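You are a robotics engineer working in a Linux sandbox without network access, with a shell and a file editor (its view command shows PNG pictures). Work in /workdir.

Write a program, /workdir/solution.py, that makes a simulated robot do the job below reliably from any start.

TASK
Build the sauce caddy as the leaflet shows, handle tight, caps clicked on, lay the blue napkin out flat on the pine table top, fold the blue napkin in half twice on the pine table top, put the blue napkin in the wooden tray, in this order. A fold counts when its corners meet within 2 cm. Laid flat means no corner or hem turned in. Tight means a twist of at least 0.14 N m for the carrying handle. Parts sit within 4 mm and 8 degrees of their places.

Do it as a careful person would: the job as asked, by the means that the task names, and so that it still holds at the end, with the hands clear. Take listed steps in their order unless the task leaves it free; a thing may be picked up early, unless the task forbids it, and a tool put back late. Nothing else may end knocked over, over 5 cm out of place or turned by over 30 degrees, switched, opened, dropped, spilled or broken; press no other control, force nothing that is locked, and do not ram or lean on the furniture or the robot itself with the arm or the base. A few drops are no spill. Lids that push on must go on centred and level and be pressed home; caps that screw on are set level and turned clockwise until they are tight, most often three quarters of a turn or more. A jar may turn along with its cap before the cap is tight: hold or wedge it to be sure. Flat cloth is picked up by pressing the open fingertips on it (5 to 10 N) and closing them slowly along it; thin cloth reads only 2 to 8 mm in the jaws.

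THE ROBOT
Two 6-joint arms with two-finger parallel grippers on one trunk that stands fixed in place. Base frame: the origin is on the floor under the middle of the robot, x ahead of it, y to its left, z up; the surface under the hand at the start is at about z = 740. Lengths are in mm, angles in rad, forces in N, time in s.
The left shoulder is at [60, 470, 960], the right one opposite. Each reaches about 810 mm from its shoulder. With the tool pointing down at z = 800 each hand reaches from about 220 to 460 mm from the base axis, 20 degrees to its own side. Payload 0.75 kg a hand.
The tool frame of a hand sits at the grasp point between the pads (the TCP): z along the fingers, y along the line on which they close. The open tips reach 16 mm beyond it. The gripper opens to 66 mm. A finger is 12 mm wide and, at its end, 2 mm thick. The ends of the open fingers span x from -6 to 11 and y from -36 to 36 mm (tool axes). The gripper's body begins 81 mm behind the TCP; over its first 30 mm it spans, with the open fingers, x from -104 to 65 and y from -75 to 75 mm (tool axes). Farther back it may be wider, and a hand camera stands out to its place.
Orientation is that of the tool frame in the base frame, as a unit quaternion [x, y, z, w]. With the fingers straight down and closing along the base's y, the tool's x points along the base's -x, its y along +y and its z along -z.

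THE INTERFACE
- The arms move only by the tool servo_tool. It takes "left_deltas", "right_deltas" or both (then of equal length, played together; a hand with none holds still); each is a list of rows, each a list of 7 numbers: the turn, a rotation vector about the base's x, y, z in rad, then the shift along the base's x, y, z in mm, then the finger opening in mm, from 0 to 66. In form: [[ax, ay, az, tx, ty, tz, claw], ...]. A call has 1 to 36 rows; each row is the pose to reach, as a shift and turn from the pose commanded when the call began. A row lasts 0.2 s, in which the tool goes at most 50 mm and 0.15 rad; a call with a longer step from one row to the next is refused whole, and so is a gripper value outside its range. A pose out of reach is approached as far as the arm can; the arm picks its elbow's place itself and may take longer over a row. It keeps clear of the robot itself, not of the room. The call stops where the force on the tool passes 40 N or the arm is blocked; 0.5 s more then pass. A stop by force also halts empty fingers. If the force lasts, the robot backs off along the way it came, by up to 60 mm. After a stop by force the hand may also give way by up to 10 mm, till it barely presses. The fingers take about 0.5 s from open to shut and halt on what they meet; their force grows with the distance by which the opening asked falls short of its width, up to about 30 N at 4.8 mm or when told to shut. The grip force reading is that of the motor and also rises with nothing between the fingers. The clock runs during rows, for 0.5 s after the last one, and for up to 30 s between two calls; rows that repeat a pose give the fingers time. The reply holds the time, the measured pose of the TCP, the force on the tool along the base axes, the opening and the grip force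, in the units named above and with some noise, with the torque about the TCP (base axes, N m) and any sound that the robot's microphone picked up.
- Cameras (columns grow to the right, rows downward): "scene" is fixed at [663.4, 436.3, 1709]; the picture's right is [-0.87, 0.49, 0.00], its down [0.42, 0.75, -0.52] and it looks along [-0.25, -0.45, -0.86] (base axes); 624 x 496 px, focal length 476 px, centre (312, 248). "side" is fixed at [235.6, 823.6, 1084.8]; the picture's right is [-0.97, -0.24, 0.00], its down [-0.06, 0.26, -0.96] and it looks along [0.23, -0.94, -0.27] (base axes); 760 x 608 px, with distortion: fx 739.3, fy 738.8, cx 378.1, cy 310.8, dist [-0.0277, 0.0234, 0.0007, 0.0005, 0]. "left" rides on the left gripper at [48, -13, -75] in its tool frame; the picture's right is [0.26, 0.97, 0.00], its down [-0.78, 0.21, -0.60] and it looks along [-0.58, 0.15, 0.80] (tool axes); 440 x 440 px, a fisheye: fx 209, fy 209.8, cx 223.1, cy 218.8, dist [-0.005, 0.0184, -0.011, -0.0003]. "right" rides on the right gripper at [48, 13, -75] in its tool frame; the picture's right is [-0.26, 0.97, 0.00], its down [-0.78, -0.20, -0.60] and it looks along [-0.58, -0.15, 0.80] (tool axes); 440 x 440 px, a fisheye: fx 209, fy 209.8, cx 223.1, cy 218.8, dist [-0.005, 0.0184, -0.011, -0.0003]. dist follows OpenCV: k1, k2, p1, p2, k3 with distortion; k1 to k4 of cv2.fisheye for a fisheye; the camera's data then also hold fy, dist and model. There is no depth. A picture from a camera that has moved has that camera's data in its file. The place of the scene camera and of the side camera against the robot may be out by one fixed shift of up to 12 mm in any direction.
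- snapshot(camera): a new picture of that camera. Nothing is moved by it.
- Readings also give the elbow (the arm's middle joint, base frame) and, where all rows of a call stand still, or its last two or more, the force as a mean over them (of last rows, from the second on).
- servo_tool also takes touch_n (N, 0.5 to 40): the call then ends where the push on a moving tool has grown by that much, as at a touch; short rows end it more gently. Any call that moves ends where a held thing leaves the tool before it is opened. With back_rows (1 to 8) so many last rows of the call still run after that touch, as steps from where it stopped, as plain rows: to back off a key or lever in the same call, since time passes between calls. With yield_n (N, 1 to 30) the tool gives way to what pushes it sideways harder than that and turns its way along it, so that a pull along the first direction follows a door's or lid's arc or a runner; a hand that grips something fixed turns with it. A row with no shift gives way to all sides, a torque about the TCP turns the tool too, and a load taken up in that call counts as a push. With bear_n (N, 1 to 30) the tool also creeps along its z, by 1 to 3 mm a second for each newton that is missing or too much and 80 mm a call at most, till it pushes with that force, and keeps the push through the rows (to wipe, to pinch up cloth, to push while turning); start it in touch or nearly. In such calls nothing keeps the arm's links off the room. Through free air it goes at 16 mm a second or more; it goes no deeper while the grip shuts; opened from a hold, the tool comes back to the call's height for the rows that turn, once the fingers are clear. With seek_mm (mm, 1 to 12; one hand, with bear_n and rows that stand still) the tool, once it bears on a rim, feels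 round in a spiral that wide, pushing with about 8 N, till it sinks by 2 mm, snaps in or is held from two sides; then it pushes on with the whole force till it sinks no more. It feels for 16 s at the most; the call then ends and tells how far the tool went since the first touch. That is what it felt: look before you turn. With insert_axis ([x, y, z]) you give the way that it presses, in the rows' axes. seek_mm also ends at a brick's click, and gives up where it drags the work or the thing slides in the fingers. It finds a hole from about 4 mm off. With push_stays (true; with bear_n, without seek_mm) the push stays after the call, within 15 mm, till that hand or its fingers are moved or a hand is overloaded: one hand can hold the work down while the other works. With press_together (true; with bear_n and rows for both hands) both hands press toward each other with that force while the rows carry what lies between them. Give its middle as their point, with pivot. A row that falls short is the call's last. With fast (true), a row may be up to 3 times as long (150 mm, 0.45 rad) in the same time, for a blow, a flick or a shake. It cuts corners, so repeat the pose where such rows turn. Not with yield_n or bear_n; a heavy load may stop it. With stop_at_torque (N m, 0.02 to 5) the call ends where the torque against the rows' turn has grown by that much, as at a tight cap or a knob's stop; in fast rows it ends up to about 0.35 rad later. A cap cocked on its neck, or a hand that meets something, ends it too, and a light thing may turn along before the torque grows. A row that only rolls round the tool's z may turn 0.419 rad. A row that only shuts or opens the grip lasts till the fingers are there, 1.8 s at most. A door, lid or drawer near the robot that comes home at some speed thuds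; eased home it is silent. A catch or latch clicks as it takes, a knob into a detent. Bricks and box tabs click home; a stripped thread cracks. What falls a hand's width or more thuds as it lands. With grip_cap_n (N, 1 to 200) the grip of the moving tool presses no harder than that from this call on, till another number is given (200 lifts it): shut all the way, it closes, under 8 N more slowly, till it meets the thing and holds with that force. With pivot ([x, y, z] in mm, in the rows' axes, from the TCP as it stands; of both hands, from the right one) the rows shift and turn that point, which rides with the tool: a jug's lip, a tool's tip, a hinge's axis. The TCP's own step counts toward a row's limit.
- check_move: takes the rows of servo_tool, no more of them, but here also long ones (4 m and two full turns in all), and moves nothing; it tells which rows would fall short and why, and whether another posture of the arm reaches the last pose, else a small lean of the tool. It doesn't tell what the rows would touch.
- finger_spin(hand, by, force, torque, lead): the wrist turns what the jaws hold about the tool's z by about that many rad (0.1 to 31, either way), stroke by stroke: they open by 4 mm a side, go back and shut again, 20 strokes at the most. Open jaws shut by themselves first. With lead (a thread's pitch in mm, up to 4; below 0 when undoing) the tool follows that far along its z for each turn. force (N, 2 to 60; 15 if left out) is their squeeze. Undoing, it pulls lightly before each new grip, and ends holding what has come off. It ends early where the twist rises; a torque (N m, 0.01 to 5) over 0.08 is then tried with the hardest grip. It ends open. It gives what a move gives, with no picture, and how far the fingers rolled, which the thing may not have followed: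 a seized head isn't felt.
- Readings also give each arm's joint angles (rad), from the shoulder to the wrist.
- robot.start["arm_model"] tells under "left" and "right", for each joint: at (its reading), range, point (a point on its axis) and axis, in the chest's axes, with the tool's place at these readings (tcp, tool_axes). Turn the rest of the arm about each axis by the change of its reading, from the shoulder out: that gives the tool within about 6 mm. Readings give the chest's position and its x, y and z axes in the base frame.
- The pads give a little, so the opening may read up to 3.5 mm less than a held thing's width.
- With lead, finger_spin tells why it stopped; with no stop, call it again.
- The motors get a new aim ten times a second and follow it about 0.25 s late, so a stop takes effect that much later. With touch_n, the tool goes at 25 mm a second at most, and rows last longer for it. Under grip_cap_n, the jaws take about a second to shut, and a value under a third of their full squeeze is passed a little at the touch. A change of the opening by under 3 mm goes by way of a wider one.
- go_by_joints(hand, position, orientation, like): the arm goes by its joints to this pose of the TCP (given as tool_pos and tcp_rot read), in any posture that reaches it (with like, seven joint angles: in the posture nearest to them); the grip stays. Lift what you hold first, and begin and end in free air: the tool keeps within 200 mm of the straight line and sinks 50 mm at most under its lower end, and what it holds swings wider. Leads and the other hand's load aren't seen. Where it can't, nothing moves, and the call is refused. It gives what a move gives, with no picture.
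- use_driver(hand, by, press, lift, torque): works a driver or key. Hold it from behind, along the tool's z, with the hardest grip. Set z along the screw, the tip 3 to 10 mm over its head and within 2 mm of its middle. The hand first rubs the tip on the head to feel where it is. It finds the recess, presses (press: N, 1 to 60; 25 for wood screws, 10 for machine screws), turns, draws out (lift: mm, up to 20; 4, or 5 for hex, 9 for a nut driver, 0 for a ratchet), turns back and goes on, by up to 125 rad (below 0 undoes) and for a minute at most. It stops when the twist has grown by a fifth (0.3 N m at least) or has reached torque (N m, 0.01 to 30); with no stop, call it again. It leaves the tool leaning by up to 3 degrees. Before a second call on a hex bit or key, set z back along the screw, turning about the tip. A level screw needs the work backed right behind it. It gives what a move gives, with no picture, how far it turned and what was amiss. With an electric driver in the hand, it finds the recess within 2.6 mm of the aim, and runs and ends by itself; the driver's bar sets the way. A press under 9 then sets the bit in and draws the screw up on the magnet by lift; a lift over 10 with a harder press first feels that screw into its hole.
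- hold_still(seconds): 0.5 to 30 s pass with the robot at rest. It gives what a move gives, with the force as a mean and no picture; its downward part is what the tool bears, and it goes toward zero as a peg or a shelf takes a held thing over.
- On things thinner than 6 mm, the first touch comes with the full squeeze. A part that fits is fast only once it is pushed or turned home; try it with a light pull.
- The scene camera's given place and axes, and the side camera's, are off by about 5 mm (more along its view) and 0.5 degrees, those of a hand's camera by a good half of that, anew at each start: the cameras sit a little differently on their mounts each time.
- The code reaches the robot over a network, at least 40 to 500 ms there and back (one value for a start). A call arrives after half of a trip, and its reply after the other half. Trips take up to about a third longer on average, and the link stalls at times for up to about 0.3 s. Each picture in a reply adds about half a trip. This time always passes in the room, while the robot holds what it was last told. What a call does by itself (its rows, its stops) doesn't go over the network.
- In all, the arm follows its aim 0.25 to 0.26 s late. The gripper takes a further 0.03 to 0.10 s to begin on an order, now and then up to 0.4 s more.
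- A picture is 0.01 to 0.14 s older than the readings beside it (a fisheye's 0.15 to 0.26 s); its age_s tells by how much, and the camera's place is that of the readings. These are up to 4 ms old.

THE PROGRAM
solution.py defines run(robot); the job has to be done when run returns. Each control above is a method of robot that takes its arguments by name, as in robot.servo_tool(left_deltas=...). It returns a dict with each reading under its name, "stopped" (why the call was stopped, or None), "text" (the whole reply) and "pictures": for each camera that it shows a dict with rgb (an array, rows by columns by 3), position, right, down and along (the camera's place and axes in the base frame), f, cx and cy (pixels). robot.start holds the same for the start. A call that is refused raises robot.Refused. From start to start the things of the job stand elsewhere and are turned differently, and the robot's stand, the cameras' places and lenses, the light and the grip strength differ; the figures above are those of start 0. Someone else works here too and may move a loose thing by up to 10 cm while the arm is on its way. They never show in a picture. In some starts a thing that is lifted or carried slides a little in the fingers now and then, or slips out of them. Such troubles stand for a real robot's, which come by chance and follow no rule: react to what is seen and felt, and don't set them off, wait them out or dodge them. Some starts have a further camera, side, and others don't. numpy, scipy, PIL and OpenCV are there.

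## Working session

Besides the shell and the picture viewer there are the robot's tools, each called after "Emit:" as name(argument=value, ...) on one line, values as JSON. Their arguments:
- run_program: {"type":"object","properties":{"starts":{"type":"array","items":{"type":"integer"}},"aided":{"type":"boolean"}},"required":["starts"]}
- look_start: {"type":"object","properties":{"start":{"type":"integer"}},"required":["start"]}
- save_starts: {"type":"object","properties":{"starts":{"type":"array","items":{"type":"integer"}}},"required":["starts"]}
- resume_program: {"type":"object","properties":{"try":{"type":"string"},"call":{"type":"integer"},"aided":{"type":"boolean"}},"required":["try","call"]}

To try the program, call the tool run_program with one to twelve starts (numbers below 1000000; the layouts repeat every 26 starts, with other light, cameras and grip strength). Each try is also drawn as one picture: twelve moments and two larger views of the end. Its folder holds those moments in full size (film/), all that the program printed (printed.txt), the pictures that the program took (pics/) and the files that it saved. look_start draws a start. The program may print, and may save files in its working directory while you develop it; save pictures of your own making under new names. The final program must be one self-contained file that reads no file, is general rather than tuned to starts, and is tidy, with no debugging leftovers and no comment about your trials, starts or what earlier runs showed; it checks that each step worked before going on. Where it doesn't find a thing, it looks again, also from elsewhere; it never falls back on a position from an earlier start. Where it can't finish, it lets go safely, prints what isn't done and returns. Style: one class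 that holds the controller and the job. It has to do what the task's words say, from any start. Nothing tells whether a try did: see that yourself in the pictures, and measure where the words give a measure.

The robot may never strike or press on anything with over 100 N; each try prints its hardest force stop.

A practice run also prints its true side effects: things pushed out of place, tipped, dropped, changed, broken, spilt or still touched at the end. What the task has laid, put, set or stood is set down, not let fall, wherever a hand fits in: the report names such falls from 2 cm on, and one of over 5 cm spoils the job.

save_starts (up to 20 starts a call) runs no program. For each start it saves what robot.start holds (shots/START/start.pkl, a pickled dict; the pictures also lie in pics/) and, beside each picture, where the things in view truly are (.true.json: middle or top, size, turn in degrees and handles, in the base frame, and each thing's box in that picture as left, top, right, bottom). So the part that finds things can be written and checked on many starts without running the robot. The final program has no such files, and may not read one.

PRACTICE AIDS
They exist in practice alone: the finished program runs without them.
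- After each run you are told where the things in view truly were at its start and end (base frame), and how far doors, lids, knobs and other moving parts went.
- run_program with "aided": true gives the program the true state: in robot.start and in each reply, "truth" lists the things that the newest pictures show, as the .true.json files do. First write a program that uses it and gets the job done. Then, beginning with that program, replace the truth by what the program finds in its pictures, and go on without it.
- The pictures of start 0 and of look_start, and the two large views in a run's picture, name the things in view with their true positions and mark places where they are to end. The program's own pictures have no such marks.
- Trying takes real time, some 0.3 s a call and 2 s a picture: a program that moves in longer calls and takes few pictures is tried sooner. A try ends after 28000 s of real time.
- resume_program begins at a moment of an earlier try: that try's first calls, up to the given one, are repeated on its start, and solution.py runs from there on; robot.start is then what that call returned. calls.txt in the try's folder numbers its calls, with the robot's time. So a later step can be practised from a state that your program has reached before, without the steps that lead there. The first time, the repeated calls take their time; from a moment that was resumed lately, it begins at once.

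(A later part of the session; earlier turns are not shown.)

```bash
cd /workdir; ls; ls src; wc -l src/*; cat dev/t.py; cat dev/x2.py
```

```text
dev
pics
runs
shots
solution.py
src
start0
v
10_geometry.py
20_vision.py
25_cloth.py
30_room.py
50_motion.py
60_seeing.py
70_planning.py
80_caddy.py
85_napkin.py
99_run.py
   192 src/10_geometry.py
   391 src/20_vision.py
   142 src/25_cloth.py
    76 src/30_room.py
   152 src/50_motion.py
   287 src/60_seeing.py
   144 src/70_planning.py
   361 src/80_caddy.py
   464 src/85_napkin.py
     3 src/99_run.py
  2212 total
KEYS= {2658: 'A', 3767: 'B', 3521: 'A', 3511: 'B', 2606: 'A', 3220: 'B', 3480: 'A', 3650: 'B', 3090: 'A', 2650: 'B', 3626: 'A', 3557: 'B'}
rng=np.random.default_rng(int(abs(job.reading['left_tool_pos'][0]*10+job.reading['right_tool_pos'][1]*1000)))
key=KEYS.get(int(round(job.reading['left_tool_pos'][0]*10)),'A')
def clear(job,t,to):
    for _ in range(3):
        c=job.grasp_costs('right',t,(t.pos,t.rot),22)
        if job.pick('right',t,TILTS[c.argmin()]):
            s=job.free_spots(t);job.set_down('right',s[norm(s-to).argmin()]);break
        if t.pos is None:job.locate(t)
def prep(job):
    job.survey();job.say('VAR',key)
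    job.attempt(clear,job,job.things['handle'],(430,-620,TABLE))
    job.attempt(clear,job,min((t for t in job.things.values() if t.kind=='cap'),key=lambda t:abs(t.pos[1])),(560,-620,TABLE))
    job.things['caddy'].pos=job.things['caddy'].pos+(0,70,0);job.heap=np.zeros((0,3));job.free_hands();job.say('BUILT')
    job.choose_bench=lambda:np.array([420.,-62,TABLE]);job.bench=job.choose_bench()
def slide(hands,gap,anchors=None,**o):
    if gap==0 and o:
        for g in (15.,0.):
            for h in hands:job.look(h)
            Job.slide_fingers(job,hands,g,anchors,**o)
        for h in hands:job.look(h)
    else:Job.slide_fingers(job,hands,gap,anchors,**o)
def cycle(job,tray):
    c=job.lay_flat()
    for step in (job.fold_across,job.fold_along):
        for _ in range(3):
            job.say('STEP',step.__name__);r=step(c);job.give_up_hold();c=quadrangle(job.view_napkin())
            if r:break
    if tray:
        job.say('STEP tray');job.draw_into_tray(c);job.give_up_hold();job.view_in_tray()
class Stop(BaseException):pass
def limit(T):
    view=job.view_napkin
    def v():
        o=view()
        if job.reading['t']>T:raise KeyError('time')
        return o
    job.view_napkin=v
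P.update(dip=lambda:float(rng.choice([0,.03,.07])),tilt=0.,wipe=25 if key=='B' else 0,lip=34.)
job.slide_fingers=slide;limit(800)
prep(job);cycle(job,False)
if job.reading['t']>520:
    c=quadrangle(job.view_napkin());job.say('STEP tray');job.draw_into_tray(c);job.give_up_hold();job.view_in_tray()
else:cycle(job,True)
rng=np.random.default_rng(int(abs(job.reading['left_tool_pos'][0]*10+job.reading['right_tool_pos'][1]*1000)))
key=KEYS.get(int(round(job.reading['left_tool_pos'][0]*10)),'A')
def clear(job,t,to):
    for _ in range(3):
        c=job.grasp_costs('right',t,(t.pos,t.rot),22)
        if job.pick('right',t,TILTS[c.argmin()]):
            s=job.free_spots(t);job.set_down('right',s[norm(s-to).argmin()]);break
        if t.pos is None:job.locate(t)
def prep(job):
    job.survey();job.say('VAR',key)
    job.attempt(clear,job,job.things['handle'],(430,-620,TABLE))
    job.attempt(clear,job,min((t for t in job.things.values() if t.kind=='cap'),key=lambda t:abs(t.pos[1])),(560,-620,TABLE))
    job.things['caddy'].pos=job.things['caddy'].pos+(0,70,0);job.heap=np.zeros((0,3));job.free_hands();job.say('BUILT')
    job.choose_bench=lambda:np.array([420.,-62,TABLE]);job.bench=job.choose_bench()
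def slide(hands,gap,anchors=None,**o):
    if gap==0 and o:
        for g in (15.,0.):
            for h in hands:job.look(h)
            Job.slide_fingers(job,hands,g,anchors,**o)
        for h in hands:job.look(h)
    else:Job.slide_fingers(job,hands,gap,anchors,**o)
def cycle(job,tray):
    c=job.lay_flat()
    for step in (job.fold_across,job.fold_along):
        for _ in range(3):
            job.say('STEP',step.__name__);r=step(c);job.give_up_hold();c=quadrangle(job.view_napkin())
            if r:break
    if tray:
        job.say('STEP tray');job.draw_into_tray(c);job.give_up_hold();job.view_in_tray()
class Stop(BaseException):pass
def limit(T):
    view=job.view_napkin
    def v():
        o=view()
        if job.reading['t']>T:raise KeyError('time')
        return o
    job.view_napkin=v
```

```bash
cd /workdir; cat src/25_cloth.py
```

```text
# ---------------------------------------------------------------- the napkin's shape

def cloth_at(views, points):
    """Which points look like cloth in all the views that can tell."""
    cloth = bare = 0
    for view in views:
        pixels = project(view, points)
        weight = sample(view.real, pixels) * view.focal[0] / norm(points - view.pos)
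        cloth += weight * sample(view.maps['cloth'], pixels)
        bare += weight * sample(view.maps['bare'], pixels)
    return cloth > len(views) * bare + .1


def cloth_outline(views, centre, half_x, half_y, step):
    """The largest patch of cloth on a level, as points 1 mm apart that run anticlockwise."""
    points = grid(centre, half_x, half_y, step).reshape(-1, int(2 * half_x / step) + 1, 3)
    mask = cv2.morphologyEx(cloth_at(views, points).astype(np.uint8), cv2.MORPH_OPEN, np.ones((3, 3)))
    contours, _ = cv2.findContours(mask, cv2.RETR_EXTERNAL, cv2.CHAIN_APPROX_NONE)
    contour = max(contours, key=cv2.contourArea, default=None)
    if contour is None or cv2.contourArea(contour) * step ** 2 < 600:
        return None
    edge = gaussian_filter1d(points[contour[::-1, 0, 1], contour[::-1, 0, 0]], 1, axis=0, mode='wrap')
    run = np.cumsum(norm(edge - np.roll(edge, 1, 0)))
    return np.transpose([np.interp(np.arange(run[-1]), run, axis, period=run[-1]) for axis in edge.T])


def area(outline):
    return np.cross(outline, np.roll(outline, -1, 0))[:, 2].sum() / 2


def edge_line(run):
    """A point on the straight line through a run of points, and its direction along the run."""
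    dx, dy, x, y = cv2.fitLine(run[:, :2].astype(np.float32), cv2.DIST_HUBER, 0, .01, .01).ravel()
    direction = np.array([dx, dy, 0.])
    return np.array([x, y, run[0, 2]]), direction * np.sign((run[-1] - run[0]) @ direction)


def crossing(line, other):
    return line[0] + line[1] * (np.cross(other[0] - line[0], other[1])[2]
                                / (np.cross(line[1], other[1])[2] + 1e-9))


def corners_of(outline):
    """The outline's salient corners, anticlockwise."""
    ahead, behind = np.roll(outline, -24, 0) - outline, np.roll(outline, 24, 0) - outline
    angles = (bearing(behind.T) - bearing(ahead.T)) % (2 * np.pi)
    corners = []
    for index in np.flatnonzero((angles < 2.6) & (angles == minimum_filter1d(angles, 41, mode='wrap'))):
        first, second = [edge_line(outline[(index + sign * np.arange(8, 45)) % len(outline)])
                         for sign in (1, -1)]
        pos = crossing(first, second)
        blunt = norm(outline[index] - pos)
        angle = (bearing(second[1]) - bearing(first[1])) % (2 * np.pi)
        corners.append(Record(index=index, pos=pos if blunt < 7 else outline[index], angle=angle,
                              inward=rot_z(angle / 2) @ first[1], blunt=blunt))
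    return corners


def quadrangle(outline):
    """Where the four straight sides that fit an outline meet, anticlockwise."""
    box = cv2.boxPoints(cv2.minAreaRect(outline[:, :2].astype(np.float32)))
    ends = sorted(norm(outline[:, :2] - corner).argmin() for corner in box)
    sides = [edge_line(outline[np.linspace(a, b, 60)[6:-6].astype(int) % len(outline)])
             for a, b in zip(ends, [*ends[1:], ends[0] + len(outline)])]
    return np.array([crossing(sides[k - 1], sides[k]) for k in range(4)])


def corner_of(corners, hem, flank):
    """The corner between the sides that face these two ways; its frame's x points out over the hem."""
    facings = unit(np.cross(np.roll(corners, -1, 0) - corners, UP))
    k = (facings @ hem).argmax()
    side = int(np.cross(hem, flank)[2])
    return Record(name='corner', kind='corner', colour='cloth', side=side,
                  pos=corners[(k + (side > 0)) % 4], rot=rot_z(bearing(facings[k])))


def inside(corner, from_hem, from_flank):
    return at_height(corner.pos - corner.rot @ (from_hem, corner.side * from_flank, 0), TABLE)


def sides_of(corners):
    return norm(np.roll(corners, -1, 0) - corners)


def flaw(outline, width, length):
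    """By how much an outline misses a rectangle of this size: in a side, a diagonal or a corner."""
    corners = quadrangle(outline)
    diagonals = norm(corners[:2] - corners[2:])
    return max(*abs(np.sort(sides_of(corners)) - (width, width, length, length)),
               abs(diagonals[0] - diagonals[1]) / 2, *norm(outline[:, None] - corners).min(0))


def likely_hems(outline, crease):
    """Pairs of corners with a long, straight edge between them, the most like a hem first.

    Edges along the crease, the line by which the cloth was last held, count for less.
    """
    pairs = []
    for a, b in permutations(corners_of(outline), 2):
        length = norm(b.pos - a.pos)
        run = np.roll(outline, -a.index, 0)[:(b.index - a.index) % len(outline)]
        bulge = (run - a.pos) @ np.cross(unit(b.pos - a.pos), UP)
        score = min(length, 290) / 100 - max(length - 315, 0) / 15 - bulge.max() / 30 + bulge.min() / 80
        for corner in (a, b):
            score -= max(corner.angle - 1.6, .3 * (1.4 - corner.angle), 0) + min(corner.blunt, 10) / 30
        if crease is not None and max(abs(a.pos[0] - crease), abs(b.pos[0] - crease)) < 60:
            score -= 2
        if length > 165 and score > 0:
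            pairs.append(Record(score=score, ends=(a, b)))
    return sorted(pairs, key=lambda pair: -pair.score)


def nip_spot(tip, inward, across, depth, width):
    """Where and how to pin the cloth with one finger and sweep its tip up against it with the other."""
    return Record(tip=tip, inward=inward, pos=tip + inward * depth, along=np.cross(UP, across), width=width,
                  strict=4, anchor=across, dip=P['dip']())


def corner_spot(corner, other=None):
    """The nip for a corner, at best nearly square to the hem that leads to another."""
    across = corner.inward
    if other is not None:
        normal = unit(np.cross(UP, other.pos - corner.pos))
        across = unit(across + normal * (normal @ across) * 1.4)
    return nip_spot(corner.pos, corner.inward, across, P['depth'], 30.)


def press_spot(pos):
    """Where to set the shut fingers on the cloth."""
    return Record(pos=pos, along=FAR, width=1., strict=0, anchor=np.zeros(3), dip=0.)


def stroke_spot(edge, outward, pull=0.):
    """Where and how to pin the cloth with one finger and stroke it out to its edge with the other."""
    return Record(pos=edge - outward * (66 + 28 * pull), along=np.cross(UP, outward), width=1., strict=9,
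                  anchor=-outward * (1 + pull), dip=-.08)


P = dict(dip=lambda: .03, depth=12., tilt=.5, wipe=0, short=0., d1=14., w1=30., d2=19., w2=38., lip=20., z=8.)
```

```bash
cd /workdir; cat src/85_napkin.py
```

```text
    # ------------------------------------------------------------ handling cloth

    def fingertips(self, hand):
        pos, rot = self.tool(hand)
        return pos + rot @ FINGERTIP

    def upright(self, hand):
        """The tool's rotation, were it to point straight down."""
        return pointing(bearing(self.tool(hand)[1][:, 1]) - np.pi / 2)

    def leaning(self, hand, point, rot):
        """The tool's pose with its fingertips at a point, leaning out as far as reach demands."""
        axis, spare = unit(np.cross(point - SHOULDER[hand], UP)), .3 * ramp(point[2] - TABLE, 130, 250)
        for lean in np.arange(0, 1.65, .04):
            leant = turn(axis * lean) @ rot
            pose = point - leant @ FINGERTIP, leant
            q = self.joints_for(hand, pose)
            if q[1] < JOINT_HIGH[1] - .01 and q[2] > JOINT_LOW[2] + .15 + spare * ramp(q[4], .3, .8):
                break
        return pose

    def lead(self, ways, speed=.6, rest=1, **options):
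        """Leads fingertips along ways of (point, rotation); tells whether all got there with cloth."""
        tracks = {}
        for hand, way in ways.items():
            start = (self.fingertips(hand), self.tool(hand)[1])
            tracks[hand] = self.line(hand, [self.leaning(hand, *pose) for a, b in zip([start, *way], way)
                                            for pose in between(a, b, 3)])
        if self.apart(tracks) > 0:
            self.follow(tracks, speed, rest, **options)
        return self.holds(ways) and all(norm(self.fingertips(hand) - way[-1][0]) < 35
                                        for hand, way in ways.items())

    def lift(self, hands, height, speed=.6):
        return self.lead({hand: [(self.fingertips(hand) + UP * height, self.tool(hand)[1])]
                          for hand in hands}, speed)

    def holds(self, hands):
        return all(self.gap(hand) > .7 and self.arms[hand].gap == 0 for hand in hands)

    def look_past_arms(self, name):
        """A view in which the arms and the caddy are masked."""
        view = self.isolate(self.look(name), self.things['table'])
        for hand in set(HANDS) - {name}:
            centres, radii = self.arm_spheres(hand, [self.joints(hand)])
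            sizes = (radii + 12) * view.focal[0] / norm(centres[0] - view.pos)
            for pixel, size in zip(np.clip(project(view, centres[0]), -2000, 2000), sizes):
                for mask in (view.free, view.real):
                    cv2.circle(mask, pixel.astype(int).tolist(), int(size) + 1, 0, -1)
        return view

    def view_napkin(self):
        """The napkin's outline, as the fixed camera and both hands see it from above."""
        for _ in range(4):
            poses, near = {}, self.napkin
            for hand in HANDS:
                place = np.array([np.clip(near[0], 340, 400), near[1] + 230 * SIDE[hand], TABLE + 240])
                poses[hand] = self.leaning(hand, place, pointing(-1.4 * SIDE[hand], .55))
                self.arms[hand].gap = OPEN
            self.swing_to(poses, rest=2)
            views = [self.look_past_arms(name) for name in ('scene', *HANDS)]
            outline = cloth_outline(views, at_height(near, TABLE + 2), 300, 450, 2)
            self.recheck(views, self.things['tray'])
            self.draw('view', views, outline)
            if outline is None:
                views = self.overview() + self.sweep()
                outline = cloth_outline(views, self.things['table'].pos + UP * 2, 350, 700, 5)
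            if outline is not None:
                self.napkin = outline.mean(0)
                if norm(self.napkin - near) < 130 and len(views) == 3:
                    return outline
        raise RuntimeError('the napkin is not to be found')

    def pinch_options(self, hand, spot, turning):
        """Costs and poses for setting the fingertips on a spot and turning afterward, the best first."""
        if distance_to(self.things['tray'], spot.pos) < spot.width / 2 + 12:
            return []
        poses, penalties = [], []
        for step, tilt in product(range(24), (0, .15, .3, .5, .7, .9, -.15, -.3, -.5, -.7, -.9)):
            heading = bearing(spot.along) + step * np.pi / 12
            pos, rot = pinch_pose(spot.pos, pointing(heading, tilt))
            poses.append((pos, rot))
            penalties.append(spot.strict * abs(wrap(step * np.pi / 12, np.pi)) + 1.5 * abs(tilt)
                             + 5 * ramp(abs(self.joints_for(hand, (pos, rot))[5]), 1.6, 2.6)
                             + 9 * ramp(abs(wrap(heading + turning + .8 * SIDE[hand])), 2, 2.5)
                             + 5 * ramp(pos[0] - rot[0, 2] * HAND_LENGTH, 260, 220))
        cost = self.awkwardness(hand, poses, OPEN, HOVER) + penalties
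        return [(cost[i], poses[i]) for i in np.argsort(cost)[:25] if np.isfinite(cost[i])]

    def pinch_poses(self, spots):
        """The cost of getting at these spots, one for each hand named, and the poses for it."""
        best, turning = (np.inf, None), 0.
        if len(spots) == 2 and spots['left'].width > 1:
            turning = np.pi / 2 - bearing(spots['left'].pos - spots['right'].pos)
        for choice in product(*[self.pinch_options(hand, spot, turning) for hand, spot in spots.items()]):
            cost, poses = sum(c[0] for c in choice), dict(zip(spots, (c[1] for c in choice)))
            if cost < best[0]:
                room = self.apart({hand: [self.joints_for(hand, pose)] for hand, pose in poses.items()})
                cost += 3 * np.exp(-room / 25) if room > 20 else np.inf
            if cost < best[0]:
                best = (cost, poses)
        return best

    def share_out(self, *spots):
        """The cost of getting at one spot or two, and which hand is to take which."""
        choices = [dict(zip(hands, spots)) for hands in permutations(HANDS)]
        costs = [self.pinch_poses(choice)[0] for choice in choices]
        return min(costs), choices[np.argmin(costs)]

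    def hover(self, spots):
        """Brings the hands to just above their spots; tells whether they can get there."""
        _, poses = self.pinch_poses(spots)
        if poses is None:
            return False
        for hand in set(HANDS) - set(spots):
            self.park(hand)
        for hand, spot in spots.items():
            self.arms[hand].gap = spot.width
            spot.rot = turn(np.cross(unit(spot.anchor), UP) * spot.dip) @ poses[hand][1]
        self.swing_to({hand: self.overhead(hand, pose, TABLE + 130) for hand, pose in poses.items()})
        self.follow({hand: self.line(hand, [raised(pose, 45)]) for hand, pose in poses.items()}, .6, rest=2)
        return all(norm(self.tool(hand)[0] - raised(pose, 45)[0]) < 25 for hand, pose in poses.items())

    def aim(self, spots):
        """Corrects the spots by what each hand sees from just above; tells whether the cloth is there."""
        for hand, spot in spots.items():
            middle = at_height(spot.tip + spot.inward * 15, TABLE + 3)
            outline = cloth_outline([self.look_past_arms(hand)], middle, 36, 36, 1)
            if outline is None:
                return False
            depths = outline @ spot.inward
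            cap = outline[depths < depths.min() + 14].mean(0)
            shift = at_height(cap - spot.inward * (cap @ spot.inward - depths.min() + 1) - spot.tip, 0)
            self.say('AIM', hand, shift.round(1), round(shift @ spot.inward, 1), 'dip', spot.dip)
            if norm(shift) > 30:
                return False
            spot.pos = spot.pos + shift
        return True

    def touch_down(self, spots, force):
        for hand, spot in spots.items():
            self.settle(hand, raised(pinch_pose(spot.pos, spot.rot), 8), 2.)
        self.stay(spots, 6, bear_n=force, insert_axis=[0, 0, -1])

    def rub(self, spots, gap, force):
        """Presses the fingertips on the cloth, level, and shuts or opens them along it."""
        bearing_down = dict(bear_n=force, insert_axis=[0, 0, -1])
        self.touch_down(spots, force)
        for _ in range(2):
            closing = {hand: self.tool(hand)[1][:, 1] for hand in spots}
            self.send({hand: [(np.zeros(3), turn(np.cross(UP, y) * (y[2] - spots[hand].rot[2, 1])))] * 3
                       for hand, y in closing.items()}, **bearing_down)
        self.slide_fingers(spots, gap, {hand: spot.anchor for hand, spot in spots.items()}, **bearing_down)

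    def pinch(self, spots):
        """Pinches the cloth up from just above; tells whether all the hands hold it."""
        self.rub(spots, 0., 5)
        return self.lift(spots, 15, .3)

    def take(self, spots):
        return self.hover(spots) and self.aim(spots) and self.pinch(spots)

    def stroke(self, *spots):
        _, spots = self.share_out(*spots)
        if self.hover(spots):
            self.rub(spots, OPEN, 4)
            self.hang('stroked')
        self.lift(spots, 80)

    def release(self, hands, anchors=None):
        self.slide_fingers(hands, 30., anchors)
        self.lift(hands, 100, .4)

    def give_up_hold(self):
        """Lowers whatever cloth a hand still holds onto the table, and lets go of it."""
        holding = [hand for hand in HANDS if self.holds([hand])]
        if len(holding) == 1 and self.fingertips(*holding)[2] > TABLE + 110:
            self.trail(*holding)
        if holding:
            self.lead({hand: [(at_height(self.fingertips(hand), TABLE + 15), self.tool(hand)[1])]
                       for hand in holding})
            self.slide_fingers(holding, 40.)
        for hand in HANDS:
            if self.fingertips(hand)[2] < TABLE + 80:
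                self.lift([hand], 100)

    # ------------------------------------------------------------ laying the napkin flat

    def choose_bench(self):
        """The middle of a free patch of table, within reach of both hands, to spread the napkin on."""
        table, tray, leaflet = (self.things[name] for name in ('table', 'tray', 'leaflet'))
        places = grid((420, 0, TABLE), 30, 300, 5)
        patches = places[:, None] + grid(np.zeros(3), NAPKIN / 2, NAPKIN / 2, 30)
        room = np.minimum(room_among([table, leaflet], patches) - 20, room_among([leaflet, tray], patches) - 35)
        wish = (400, min(0, table.pos[1] + 130), TABLE)
        return places[(norm(places - wish) - 10 * np.minimum(room.min(1), 0)).argmin()]

    def trail(self, hand):
        """Lets the cloth hang from one hand, and draws it out along the table."""
        def way(*stations):
            return {hand: [(np.array([390, first + (last - first) * share, TABLE + z]), pointing(-1.3 * SIDE[hand]))
                           for share, z in stations]}

        first = np.clip(self.bench[1] + (-170 if hand == 'left' else 230), -200, 200)
        last = np.clip(first + 410 * SIDE[hand], self.bench[1] - 140, self.things['caddy'].pos[1] - 210)
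        return (self.lift([hand], 150, 1.) and self.lead(way((0, 400)), 1., rest=4)
                and self.lead(way((.4, 290), (.95, 30), (1, 8))))

    def hang_out(self):
        """Raises the cloth with both hands and brings them side by side, leaning apart as need be."""
        chord = self.fingertips('left') - self.fingertips('right')
        start = (self.fingertips('right') + chord / 2, rot_z(bearing(chord) - np.pi / 2))
        end, ways = (self.bench + UP * 335, np.eye(3)), {}
        for lean in (.2, .4, .6, .8):
            holds = {hand: (np.array([0, SIDE[hand] * norm(chord) / 2, 0]),
                            rot_x(-lean * SIDE[hand]) @ start[1].T @ self.upright(hand)) for hand in HANDS}
            if self.apart({hand: [self.joints_for(hand, self.leaning(hand, *compose(raised(end, -300), hold)))]
                           for hand, hold in holds.items()}) > 25:
                break
        for hand, hold in holds.items():
            now = compose(invert(start), (self.fingertips(hand), self.tool(hand)[1]))
            ways[hand] = list(map(compose, between(start, end, 4), between(now, hold, 4)))
        return self.lead(ways) and {hand: hold[1] for hand, hold in holds.items()}

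    def spread(self, sense):
        """Lets the cloth hang taut between both hands; lays it out toward the robot, or away at -1."""
        def span():
            return norm(self.fingertips('left') - self.fingertips('right'))

        def ways(*stations):
            return {hand: [(np.array([x, self.bench[1] + SIDE[hand] * span() / 2, TABLE + z]), rot)
                           for x, z in stations] for hand, rot in rots.items()}

        rots = self.lift(HANDS, 120) and self.hang_out()
        if not rots:
            return False
        for hand in HANDS * 2:
            before = span()
            self.stay([hand], 14, bear_n=3, insert_axis=[0, SIDE[hand], 0])
            if span() < before + 12 or not self.holds(HANDS):
                break
        self.hang('taut')
        depth = np.interp(span(), (180, 255, 380), (310, 280, 210))
        first, last = np.clip(self.bench[0] + sense * 230, 200, 640), self.bench[0] - sense * 132
        return (self.lead(ways((first, depth + 25)), rest=4)
                and self.lead(ways(*[(first + (last - first) * share, z)
                                     for share, z in ((.06, depth), (.86, 20), (1, 6))])))

    def take_by_hem(self, outline, crease, least):
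        """Spreads the cloth by the ends of what looks most like a hem; tells whether that was done."""
        for pair in likely_hems(outline, crease)[:4]:
            cost, spots = self.share_out(*[corner_spot(*ends) for ends in permutations(pair.ends)])
            self.say('PAIR', round(pair.score, 2), [c.pos[:2].round().tolist() for c in pair.ends], cost)
            if pair.score > least and cost < 16:
                chord = spots['left'].pos - spots['right'].pos
                beyond = (outline.mean(0) - spots['right'].pos) @ np.cross(chord, UP) > 0
                return self.take(spots) and self.spread(1 if beyond else -1)
        return None

    def take_by_tip(self, outline):
        """Trails the cloth by a corner that sticks far out."""
        for corner in sorted(corners_of(outline), key=lambda c: 30 * c.angle - norm(c.pos - outline.mean(0))):
            cost, spots = self.share_out(corner_spot(corner))
            if cost < 8:
                return self.take(spots) and self.trail(*spots)
        raise RuntimeError('no hand can get at the napkin')

    def lay_flat(self):
        """Takes the napkin up and lays it out anew until it lies flat; gives its corners."""
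        crease, before = None, 0.
        for attempt in range(18):
            outline = self.view_napkin()
            self.bench = self.choose_bench()
            self.say('FLAW', flaw(outline, FLAT, FLAT), sides_of(quadrangle(outline)).round())
            if flaw(outline, FLAT, FLAT) < 13 and norm((self.napkin - self.bench) * (1.7, 1, 0)) < 60:
                return quadrangle(outline)
            share = area(outline) / NAPKIN ** 2
            stuck = crease is not None and share < min(.5, 1.05 * before)
            done = None if stuck else self.take_by_hem(outline, crease, .3 if attempt else 1.5)
            crease = self.fingertips('left')[0] if done else None
            if done is None:
                done = self.take_by_tip(outline)
            if done:
                self.napkin = self.bench
                self.release([hand for hand in HANDS if self.holds([hand])])
            self.give_up_hold()
            before = share
        raise RuntimeError('the napkin would not lie flat')

    # ------------------------------------------------------------ folding and putting away

    def measure_corner(self, views, corner):
        return self.measure(views, corner, [0, 0, .04, 15, 15, 0], reaches=(22, 14, 8, 5))

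    def fold(self, corners, depth, width):
        """Lays the far corners on the near ones."""
        def ways(*stations):
            return {hand: [(start + (inside(targets[hand], *holds[hand]) - start) * share + UP * z,
                            rot_y(-P['tilt'] * share ** 2) @ rots[hand]) for share, z in stations]
                    for hand, start in starts.items()}

        spots, targets = {}, {hand: corner_of(corners, -FAR, LEFT * SIDE[hand]) for hand in HANDS}
        for hand in HANDS:
            corner = corner_of(corners, FAR, LEFT * SIDE[hand])
            spots[hand] = nip_spot(corner.pos, unit(inside(corner, 1, 1) - inside(corner, 0, 0)),
                                   -corner.rot[:, 0], depth, width)
            spots[hand].strict = 9
        if not self.take(spots):
            return False
        self.hang('held')
        starts = {hand: at_height(self.fingertips(hand), TABLE) for hand in HANDS}
        holds = {hand: abs(starts[hand] - spot.pos + spot.inward * depth)[:2] + (P['short'], 0)
                 for hand, spot in spots.items()}
        self.say('HOLDS', holds)
        rots = {hand: self.tool(hand)[1] for hand in HANDS}
        if not self.lead(ways((.2, 50), (.4, 88), (.55, 100), (.7, 90)), .4, rest=2):
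            return False
        views = [self.look_past_arms(name) for name in ('scene', *HANDS)]
        for target in targets.values():
            self.measure_corner(views, target)
        if not (self.lead(ways((.87, 58), (.98, 28), (1, P['z'] + 4)), .35) and self.lead(ways((1, P['z'])), .3)):
            return False
        self.hang('down')
        outward = {hand: target.rot[:, 0] for hand, target in targets.items()}
        if P['wipe']:
            self.slide_fingers(HANDS, 16., {hand: -outward[hand] for hand in HANDS})
            self.lead({hand: [(self.fingertips(hand) + outward[hand] * P['wipe'], self.tool(hand)[1])]
                       for hand in HANDS}, .2)
            self.lift(HANDS, 100, .4)
        else:
            self.release(HANDS, {hand: -outward[hand] for hand in HANDS})
        self.hang('off')
        self.napkin = corners.mean(0) - FAR * NAPKIN / 4
        return True

    def swivel(self, corners):
        """Slides the napkin round by a quarter turn under the fingertips."""
        spots = {hand: press_spot(inside(corner_of(corners, -FAR * SIDE[hand], LEFT * SIDE[hand]), 25, 25))
                 for hand in HANDS}
        if not self.hover(spots):
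            return
        self.touch_down(spots, 3)
        start = (corners.mean(0), corner_of(corners, FAR, LEFT).rot)
        way = between(start, (at_height(self.bench, start[0][2]), rot_z(np.pi / 2)), 4)
        self.lead({hand: [compose(pose, compose(invert(start), (self.fingertips(hand), self.upright(hand))))
                          for pose in way] for hand in HANDS}, .4, bear_n=3, insert_axis=[0, 0, -1])
        self.hang('swivelled')
        self.lift(HANDS, 80)
        self.napkin = self.bench

    def draw_into_tray(self, corners):
        """Takes the folded napkin by its back and draws it, low, over the tray's rim."""
        hand, tray, back = 'right', self.things['tray'], corner_of(corners, FAR, LEFT)
        self.find_tray()
        spots = {hand: nip_spot(inside(back, 0, HALVED / 2), -back.rot[:, 0], -back.rot[:, 0], P['lip'] / 2 - 2, P['lip'] + 16)}
        if not (self.hover(spots) and self.pinch(spots)):
            return False
        self.hang('held')
        start, rot = at_height(self.fingertips(hand), TABLE), back.rot.T @ self.upright(hand)
        entry = least_turned(tray.rot, rot_z(bearing(tray.pos - start)))
        rim = tray.pos - entry[:, 0] * 70
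        curve = CubicHermiteSpline((0, 1), (start, rim), norm(rim - start) * np.array([back.rot, entry]) @ FAR)
        way = [(curve(t) + UP * 45, rot_z(bearing(curve(t, 1))) @ rot) for t in np.linspace(0, 1, 9)[1:]]
        if not self.lead({hand: way}, .4):
            return False
        self.hang('rim')
        way = [(tray.pos + entry @ (x, 0, z), entry @ rot) for x, z in ((0, 45), (55, 30), (65, 14))]
        if not self.lead({hand: way}, .3):
            return False
        self.release([hand], {hand: -entry[:, 0]})
        self.hang('laid')
        self.napkin = tray.pos
        return True

    def find_tray(self):
        """Measures the tray anew; gives the views of it."""
        tray = self.things['tray']
        for _ in range(3):
            if tray.pos is None:
                self.locate(tray)
            close = self.look_at(tray.pos, grid(tray.pos + UP * 270, 120, 120, 60))
            views = [self.look_past_arms('scene')] + close
            if self.recheck(views, tray):
                return views
            tray.pos = None
        raise RuntimeError('the tray is not to be found')

    def fold_across(self, corners):
        return self.fold(corners, P['d1'], P['w1'])

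    def fold_along(self, corners):
        if np.ptp(corners[:, 1]) > np.ptp(corners[:, 0]):
            self.swivel(corners)
            corners = quadrangle(self.view_napkin())
        return self.fold(corners, P['d2'], P['w2'])

    def view_in_tray(self):
        """The napkin's outline if it lies wholly in the tray, else None."""
        view, tray = self.find_tray()[-1], self.things['tray']
        outline = cloth_outline([view], tray.pos + UP * 10, 250, 250, 2)
        self.draw('tray', [view], outline)
        if outline is None or abs((outline - tray.pos) @ tray.rot).max() > BOX['tray'][0] - 4:
            return None
        return outline

    def put_napkin_away(self):
        """Goes from step to step as each is seen to have worked, and back if the napkin is upset."""
        steps = [(self.fold_across, FLAT), (self.fold_along, HALVED), (self.draw_into_tray, HALVED)]
        self.heap = np.zeros((0, 3))
        for _ in range(5):
            self.steps_done = 1
            corners, size = self.lay_flat(), (FLAT, FLAT)
            self.steps_done = 2
            for _ in range(8):
                step, length = steps[self.steps_done - 2]
                self.say('STEP', step.__name__)
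                step(corners)
                self.give_up_hold()
                stowed = self.view_in_tray() if step == self.draw_into_tray else None
                outline = self.view_napkin() if stowed is None else stowed
                corners = quadrangle(outline)
                self.say('FLAW', flaw(outline, HALVED, length), sides_of(corners).round())
                if flaw(outline, HALVED, length) < 40 and (step != self.draw_into_tray or stowed is not None):
                    self.steps_done, size = self.steps_done + 1, (HALVED, length)
                elif flaw(outline, *size) > 13:
                    break
                if self.steps_done == len(STEPS):
                    return
        raise RuntimeError('the napkin would not stay neatly folded')

    # ------------------------------------------------------------ the job

    def free_hands(self):
        """Sets down whatever the hands hold, and takes them out of the way."""
        for hand, arm in self.arms.items():
            if arm.load is not None and arm.load.kind == 'caddy':
                self.lower(hand, at_height(arm.load.pos, TABLE))
                self.let_go(hand)
            elif arm.load is not None:
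                spots = self.free_spots(arm.load)
                self.set_down(hand, spots[(norm(spots - arm.load.pos) + norm(spots - SHOULDER[hand]).clip(450)).argmin()])
        self.give_up_hold()
        for hand in HANDS:
            self.park(hand)

    def attempt(self, step, *arguments):
        """Tells whether a step could be done; if not, says why and frees the hands."""
        try:
            step(*arguments)
            return True
        except (RuntimeError, self.robot.Refused) as trouble:
            print(f'Trouble: {trouble}.')
        if step != self.free_hands:
            self.attempt(self.free_hands)
        return False

    def run(self):
        if self.attempt(self.survey) and self.attempt(self.build_caddy):
            self.say('BUILT')
            self.steps_done = 1
            for step in (self.free_hands, self.put_napkin_away, self.free_hands):
                self.attempt(step)
        print('Not done: ' + '; '.join(STEPS[self.steps_done:]) if STEPS[self.steps_done:] else 'All done.')
```

```bash
cd /workdir; cat src/50_motion.py src/30_room.py src/99_run.py
```

```text
class Job:
    """Controls the robot and does the job. A step that can't be done raises RuntimeError."""

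    def __init__(self, robot):
        self.robot = robot
        self.reading = dict(robot.start)
        self.snaps = self.steps_done = 0
        self.things = {}
        self.heap = np.zeros((0, 3))
        self.bench = self.napkin = None
        self.cameras = {}
        self.arms = {}
        for name, picture in robot.start['pictures'].items():
            camera = self.cameras[name] = Record(pine=None, mount=self.camera_pose(picture))
            if name in HANDS:
                camera.mount = compose(invert(self.read_pose(name)), camera.mount)
                camera.error = unknown([.006] * 3 + [3, 3, 6])
                self.arms[name] = Record(
                    error=unknown([.025, .02, .02, .06, .04, .05, 5, 5, 5]), gap=OPEN, load=None,
                    play=np.radians([.08, .5, .4, .15, .25, .1]), slack=np.zeros(6))
            else:
                camera.error = unknown([.009] * 3 + [8, 8, 12])

    # ------------------------------------------------------------ moving

    def call(self, control, **arguments):
        reply = getattr(self.robot, control)(**arguments)
        self.reading.update(reply)
        self.snaps += any(line.startswith('heard') and 'snap' in line for line in reply['text'].split('\n'))
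        self.follow_up()
        return reply

    def read_pose(self, hand):
        return (np.array(self.reading[hand + '_tool_pos'], float),
                Rotation.from_quat(self.reading[hand + '_tcp_rot']).as_matrix())

    def gap(self, hand):
        return self.reading[hand + '_finger_gap']

    def joints(self, hand):
        return inverse(hand, *self.read_pose(hand), self.reading[hand + '_joint angles'][4])

    def joints_for(self, hand, pose, roll=0.):
        error = self.arms[hand].error.value
        return inverse(hand, pose[0] - error[6:], pose[1], roll) - error[:6]

    def tool(self, hand, joints=None):
        """Where the tool truly is, now or at these joint readings."""
        error = self.arms[hand].error.value
        pos, rot = forward(hand, (self.joints(hand) if joints is None else joints) + error[:6])
        return pos + error[6:], rot

    def send(self, steps, **options):
        """Plays (shift, turn) steps, counted from the present command, in calls of legal size."""
        still = (np.zeros(3), np.eye(3))
        rows = {hand: [still] for hand in steps}
        for row in zip(*steps.values()):
            count = 1 + int(max(max(norm(pos - done[-1][0]) / 49.5,
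                                    norm(turn_vector(rot @ done[-1][1].T)) / .148)
                                for (pos, rot), done in zip(row, rows.values())))
            for step, done in zip(row, rows.values()):
                done += between(done[-1], step, count)
        for first in range(0, max(map(len, rows.values())) - 1, 36):
            reply = self.call('servo_tool', **options, **{
                hand + '_deltas': [np.r_[turn_vector(rot @ done[first][1].T), pos - done[first][0],
                                         self.arms[hand].gap].tolist()
                                   for pos, rot in done[first + 1:first + 37]]
                for hand, done in rows.items()})
            if reply['stopped'] or 'out of reach' in reply['text']:
                return {**reply, 'stopped': reply['stopped'] or 'out of reach'}
        return reply

    def stay(self, hands, rows, **options):
        return self.send({hand: [(np.zeros(3), np.eye(3))] * rows for hand in hands}, **options)

    def grip(self, hand, gap, **options):
        self.arms[hand].gap = gap
        return self.stay([hand], 4, **options)

    def slide_fingers(self, hands, gap, anchors=None, **options):
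        """Opens or shuts the fingers slowly; the finger that lies toward a hand's anchor stays put."""
        for _ in range(4):
            count = int(max(abs(gap - self.gap(hand)) for hand in hands) / 4) + 2
            rows = {}
            for hand in hands:
                gaps = np.clip([*np.linspace(self.gap(hand), gap, count)[1:], gap, gap], 0, OPEN)
                shifts = np.outer((self.gap(hand) - gaps) / 2, anchors[hand] if anchors else np.zeros(3))
                rows[hand + '_deltas'] = np.c_[0 * shifts, shifts, gaps].tolist()
                self.arms[hand].gap = gap
            reply = self.call('servo_tool', **rows, **options)
            if not reply['stopped'] and all(abs(self.gap(hand) - gap) < 10 for hand in hands):
                break

    def follow(self, tracks, speed=1., rest=0, **options):
        """Moves along tracks of joint angles, leading each joint by the lag its friction causes."""
        poses = [[forward(hand, q) for q in track] for hand, track in tracks.items()]
        lengths = np.max([[max(norm(b[0] - a[0]) / 36, norm(turn_vector(b[1] @ a[1].T)) / .11)
                           for a, b in zip(way, way[1:])] for way in poses], 0)
        marks = np.r_[0, np.cumsum(lengths + 1e-6)]
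        time = np.linspace(0, 1, int(marks[-1] / speed) + 3)[1:]
        eased = marks[-1] * (time - .1 * np.sin(2 * np.pi * time) - .025 * np.sin(4 * np.pi * time))
        steps, before = {}, {}
        for hand, track in tracks.items():
            arm, start = self.arms[hand], self.read_pose(hand)
            before[hand], last, steps[hand] = arm.slack, track[0], []
            for q in np.transpose([np.interp(eased, marks, joint) for joint in np.transpose(track)]):
                arm.slack = np.clip(arm.slack + (q - last) / .0015, -1, 1)
                pos, rot = forward(hand, q + (arm.slack - before[hand]) * arm.play)
                steps[hand].append((pos - start[0], rot @ start[1].T))
                last = q
            steps[hand] += steps[hand][-1:] * rest
        reply = self.send(steps, **options)
        if not (reply['stopped'] or options) and marks[-1] < 5:
            for hand, track in tracks.items():
                arm = self.arms[hand]
                reversal = (arm.slack - before[hand]) * (abs(track[-1] - track[0]) > .02)
                short = np.clip(track[-1] - self.joints(hand), -.012, .012)
                arm.play = np.clip(arm.play + .07 * reversal * short, 0, .022)
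        return reply

    def line(self, hand, poses, start=None):
        """The track that leads straight from pose to pose."""
        track = [self.joints(hand) if start is None else start]
        for a, b in zip([self.tool(hand, track[0]), *poses], poses):
            for pose in between(a, b, 12):
                track.append(self.joints_for(hand, pose, track[-1][3]))
        return track

    def swing(self, hand, pose):
        """The track on which all joints turn evenly to a pose."""
        return list(np.linspace(self.joints(hand), self.joints_for(hand, pose), 25))

    def move(self, hand, *poses, **options):
        return self.follow({hand: self.line(hand, poses)}, **options)

    def settle(self, hand, pose, tolerance=1.5, tries=4):
        """Moves to a pose, and on until the soft arm has really got there."""
        for _ in range(tries):
            pos, rot = self.tool(hand)
            if (norm((pose[0] - pos) * (1, 1, .4)) < tolerance
                    and norm(turn_vector(pose[1] @ rot.T)) < .015 * tolerance):
                return True
            if self.move(hand, pose, speed=.5, rest=1)['stopped']:
                break
        return False

    def empty_hands(self):
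        return [hand for hand in HANDS if self.arms[hand].gap > 0]

    def rest_pose(self, hand):
        return np.array([290., 600. * SIDE[hand], 1060.]), pointing(.3 * SIDE[hand])

# ---------------------------------------------------------------- room to move

def hand_spheres(hand, gap):
    """Spheres (x, y, z, radius) that cover the gripper, in the tool frame."""
    spheres = [(-12, 0, -112, 34), (-75, 0, -116, 28), (-97, 0, -116, 28), (0, 0, -150, 42),
               (0, 0, -200, 45), (53, -13 * SIDE[hand], -84, 17), (20, 0, -92, 16)]
    spheres += [(x, y * half, -90, 19) for x, half in ((0, 62), (-22, 40)) for y in np.linspace(-1, 1, 7)]
    for z, y, radius, xs in ((12, 1, 4, (0, 7)), (0, 4.5, 5, (-3, 3, 8)), (-14, 8.5, 7, (-6, 8)),
                             (-29, 14, 11, (-9, 12)), (-48, 17, 13, (-13, 16)), (-66, 17, 13, (-14, 14))):
        spheres += [(x, side * (gap / 2 + y), z, radius) for x in xs for side in (-1, 1)]
    return np.array(spheres, float)


def thing_spheres(thing):
    if thing.kind == 'caddy':
        return np.c_[grid(UP * 22, 50, 50, 25), np.full(25, 22)]
    return np.array([(0, 0, z, radius) for radius, low, high in CYLINDERS[thing.kind]
                     for z in np.linspace(low + radius, max(low + radius, high - radius / 2), 4)])


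def block_distance(excess):
    return norm(np.maximum(excess, 0)) + np.minimum(excess.max(-1), 0)


def distance_to(thing, points):
    local = (points - thing.pos) @ thing.rot
    x, y, z = np.moveaxis(local, -1, 0)
    if thing.kind == 'table':
        return BOX['table'][0] - x
    if thing.kind == 'leaflet':
        face = (z * LEAFLET_LEAN - x * LEAFLET_HEIGHT) / np.hypot(LEAFLET_LEAN, LEAFLET_HEIGHT)
        depth = np.max([face, x - LEAFLET_DEPTH, z - LEAFLET_HEIGHT], 0)
        return block_distance(np.stack([depth, abs(y) - LEAFLET_HALF], -1)) - 8
    if thing.kind == 'tray':
        half, _, top = BOX['tray']
        return block_distance(np.stack([abs(np.maximum(abs(x), abs(y)) - half + 3) - 3, z - top], -1))
    if thing.kind == 'caddy':
        return block_distance(abs(local) - BOX['caddy'])
    return np.min([block_distance(np.stack([np.hypot(x, y) - radius, np.maximum(low - z, z - high)], -1))
                   for radius, low, high in CYLINDERS[thing.kind]], 0)


def room_among(things, points):
    """How far places on the table are from its edges and from the things."""
    return np.min([(BOX['table'] - abs(points - thing.pos))[..., :2].min(-1) - 10 if thing.kind == 'table'
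                   else distance_to(thing, points + UP * 10) for thing in things if thing.pos is not None], 0)


def hull_points(thing):
    if thing.kind in BOX:
        local = np.vstack([grid(UP * z, 1, 1, .5) for z in (0, 1)]) * BOX[thing.kind]
    else:
        local = np.vstack([ring(radius, z, 12) for radius, z in PROFILE[thing.kind]])
    return local @ thing.rot.T + thing.pos


def raised(pose, height):
    return pose[0] + UP * height, pose[1]


def pinch_pose(point, rot):
    """The tool's pose with its fingertips on the table."""
    return at_height(point, TABLE + 5 * abs(rot[2, 0])) - rot @ FINGERTIP, rot


def grasp_of(thing):
    return (FALLEN_GRASP if thing.fall else GRASP)[thing.kind]


def grasp_on(thing, pose, heading, tilt):
    """The tool's pose for gripping a round thing that has this pose."""
    height, between_pads, _ = grasp_of(thing)
    rot = pointing(heading, tilt)
    return compose(pose, (UP * height - rot @ between_pads, rot))



def run(robot):
    Job(robot).run()
```

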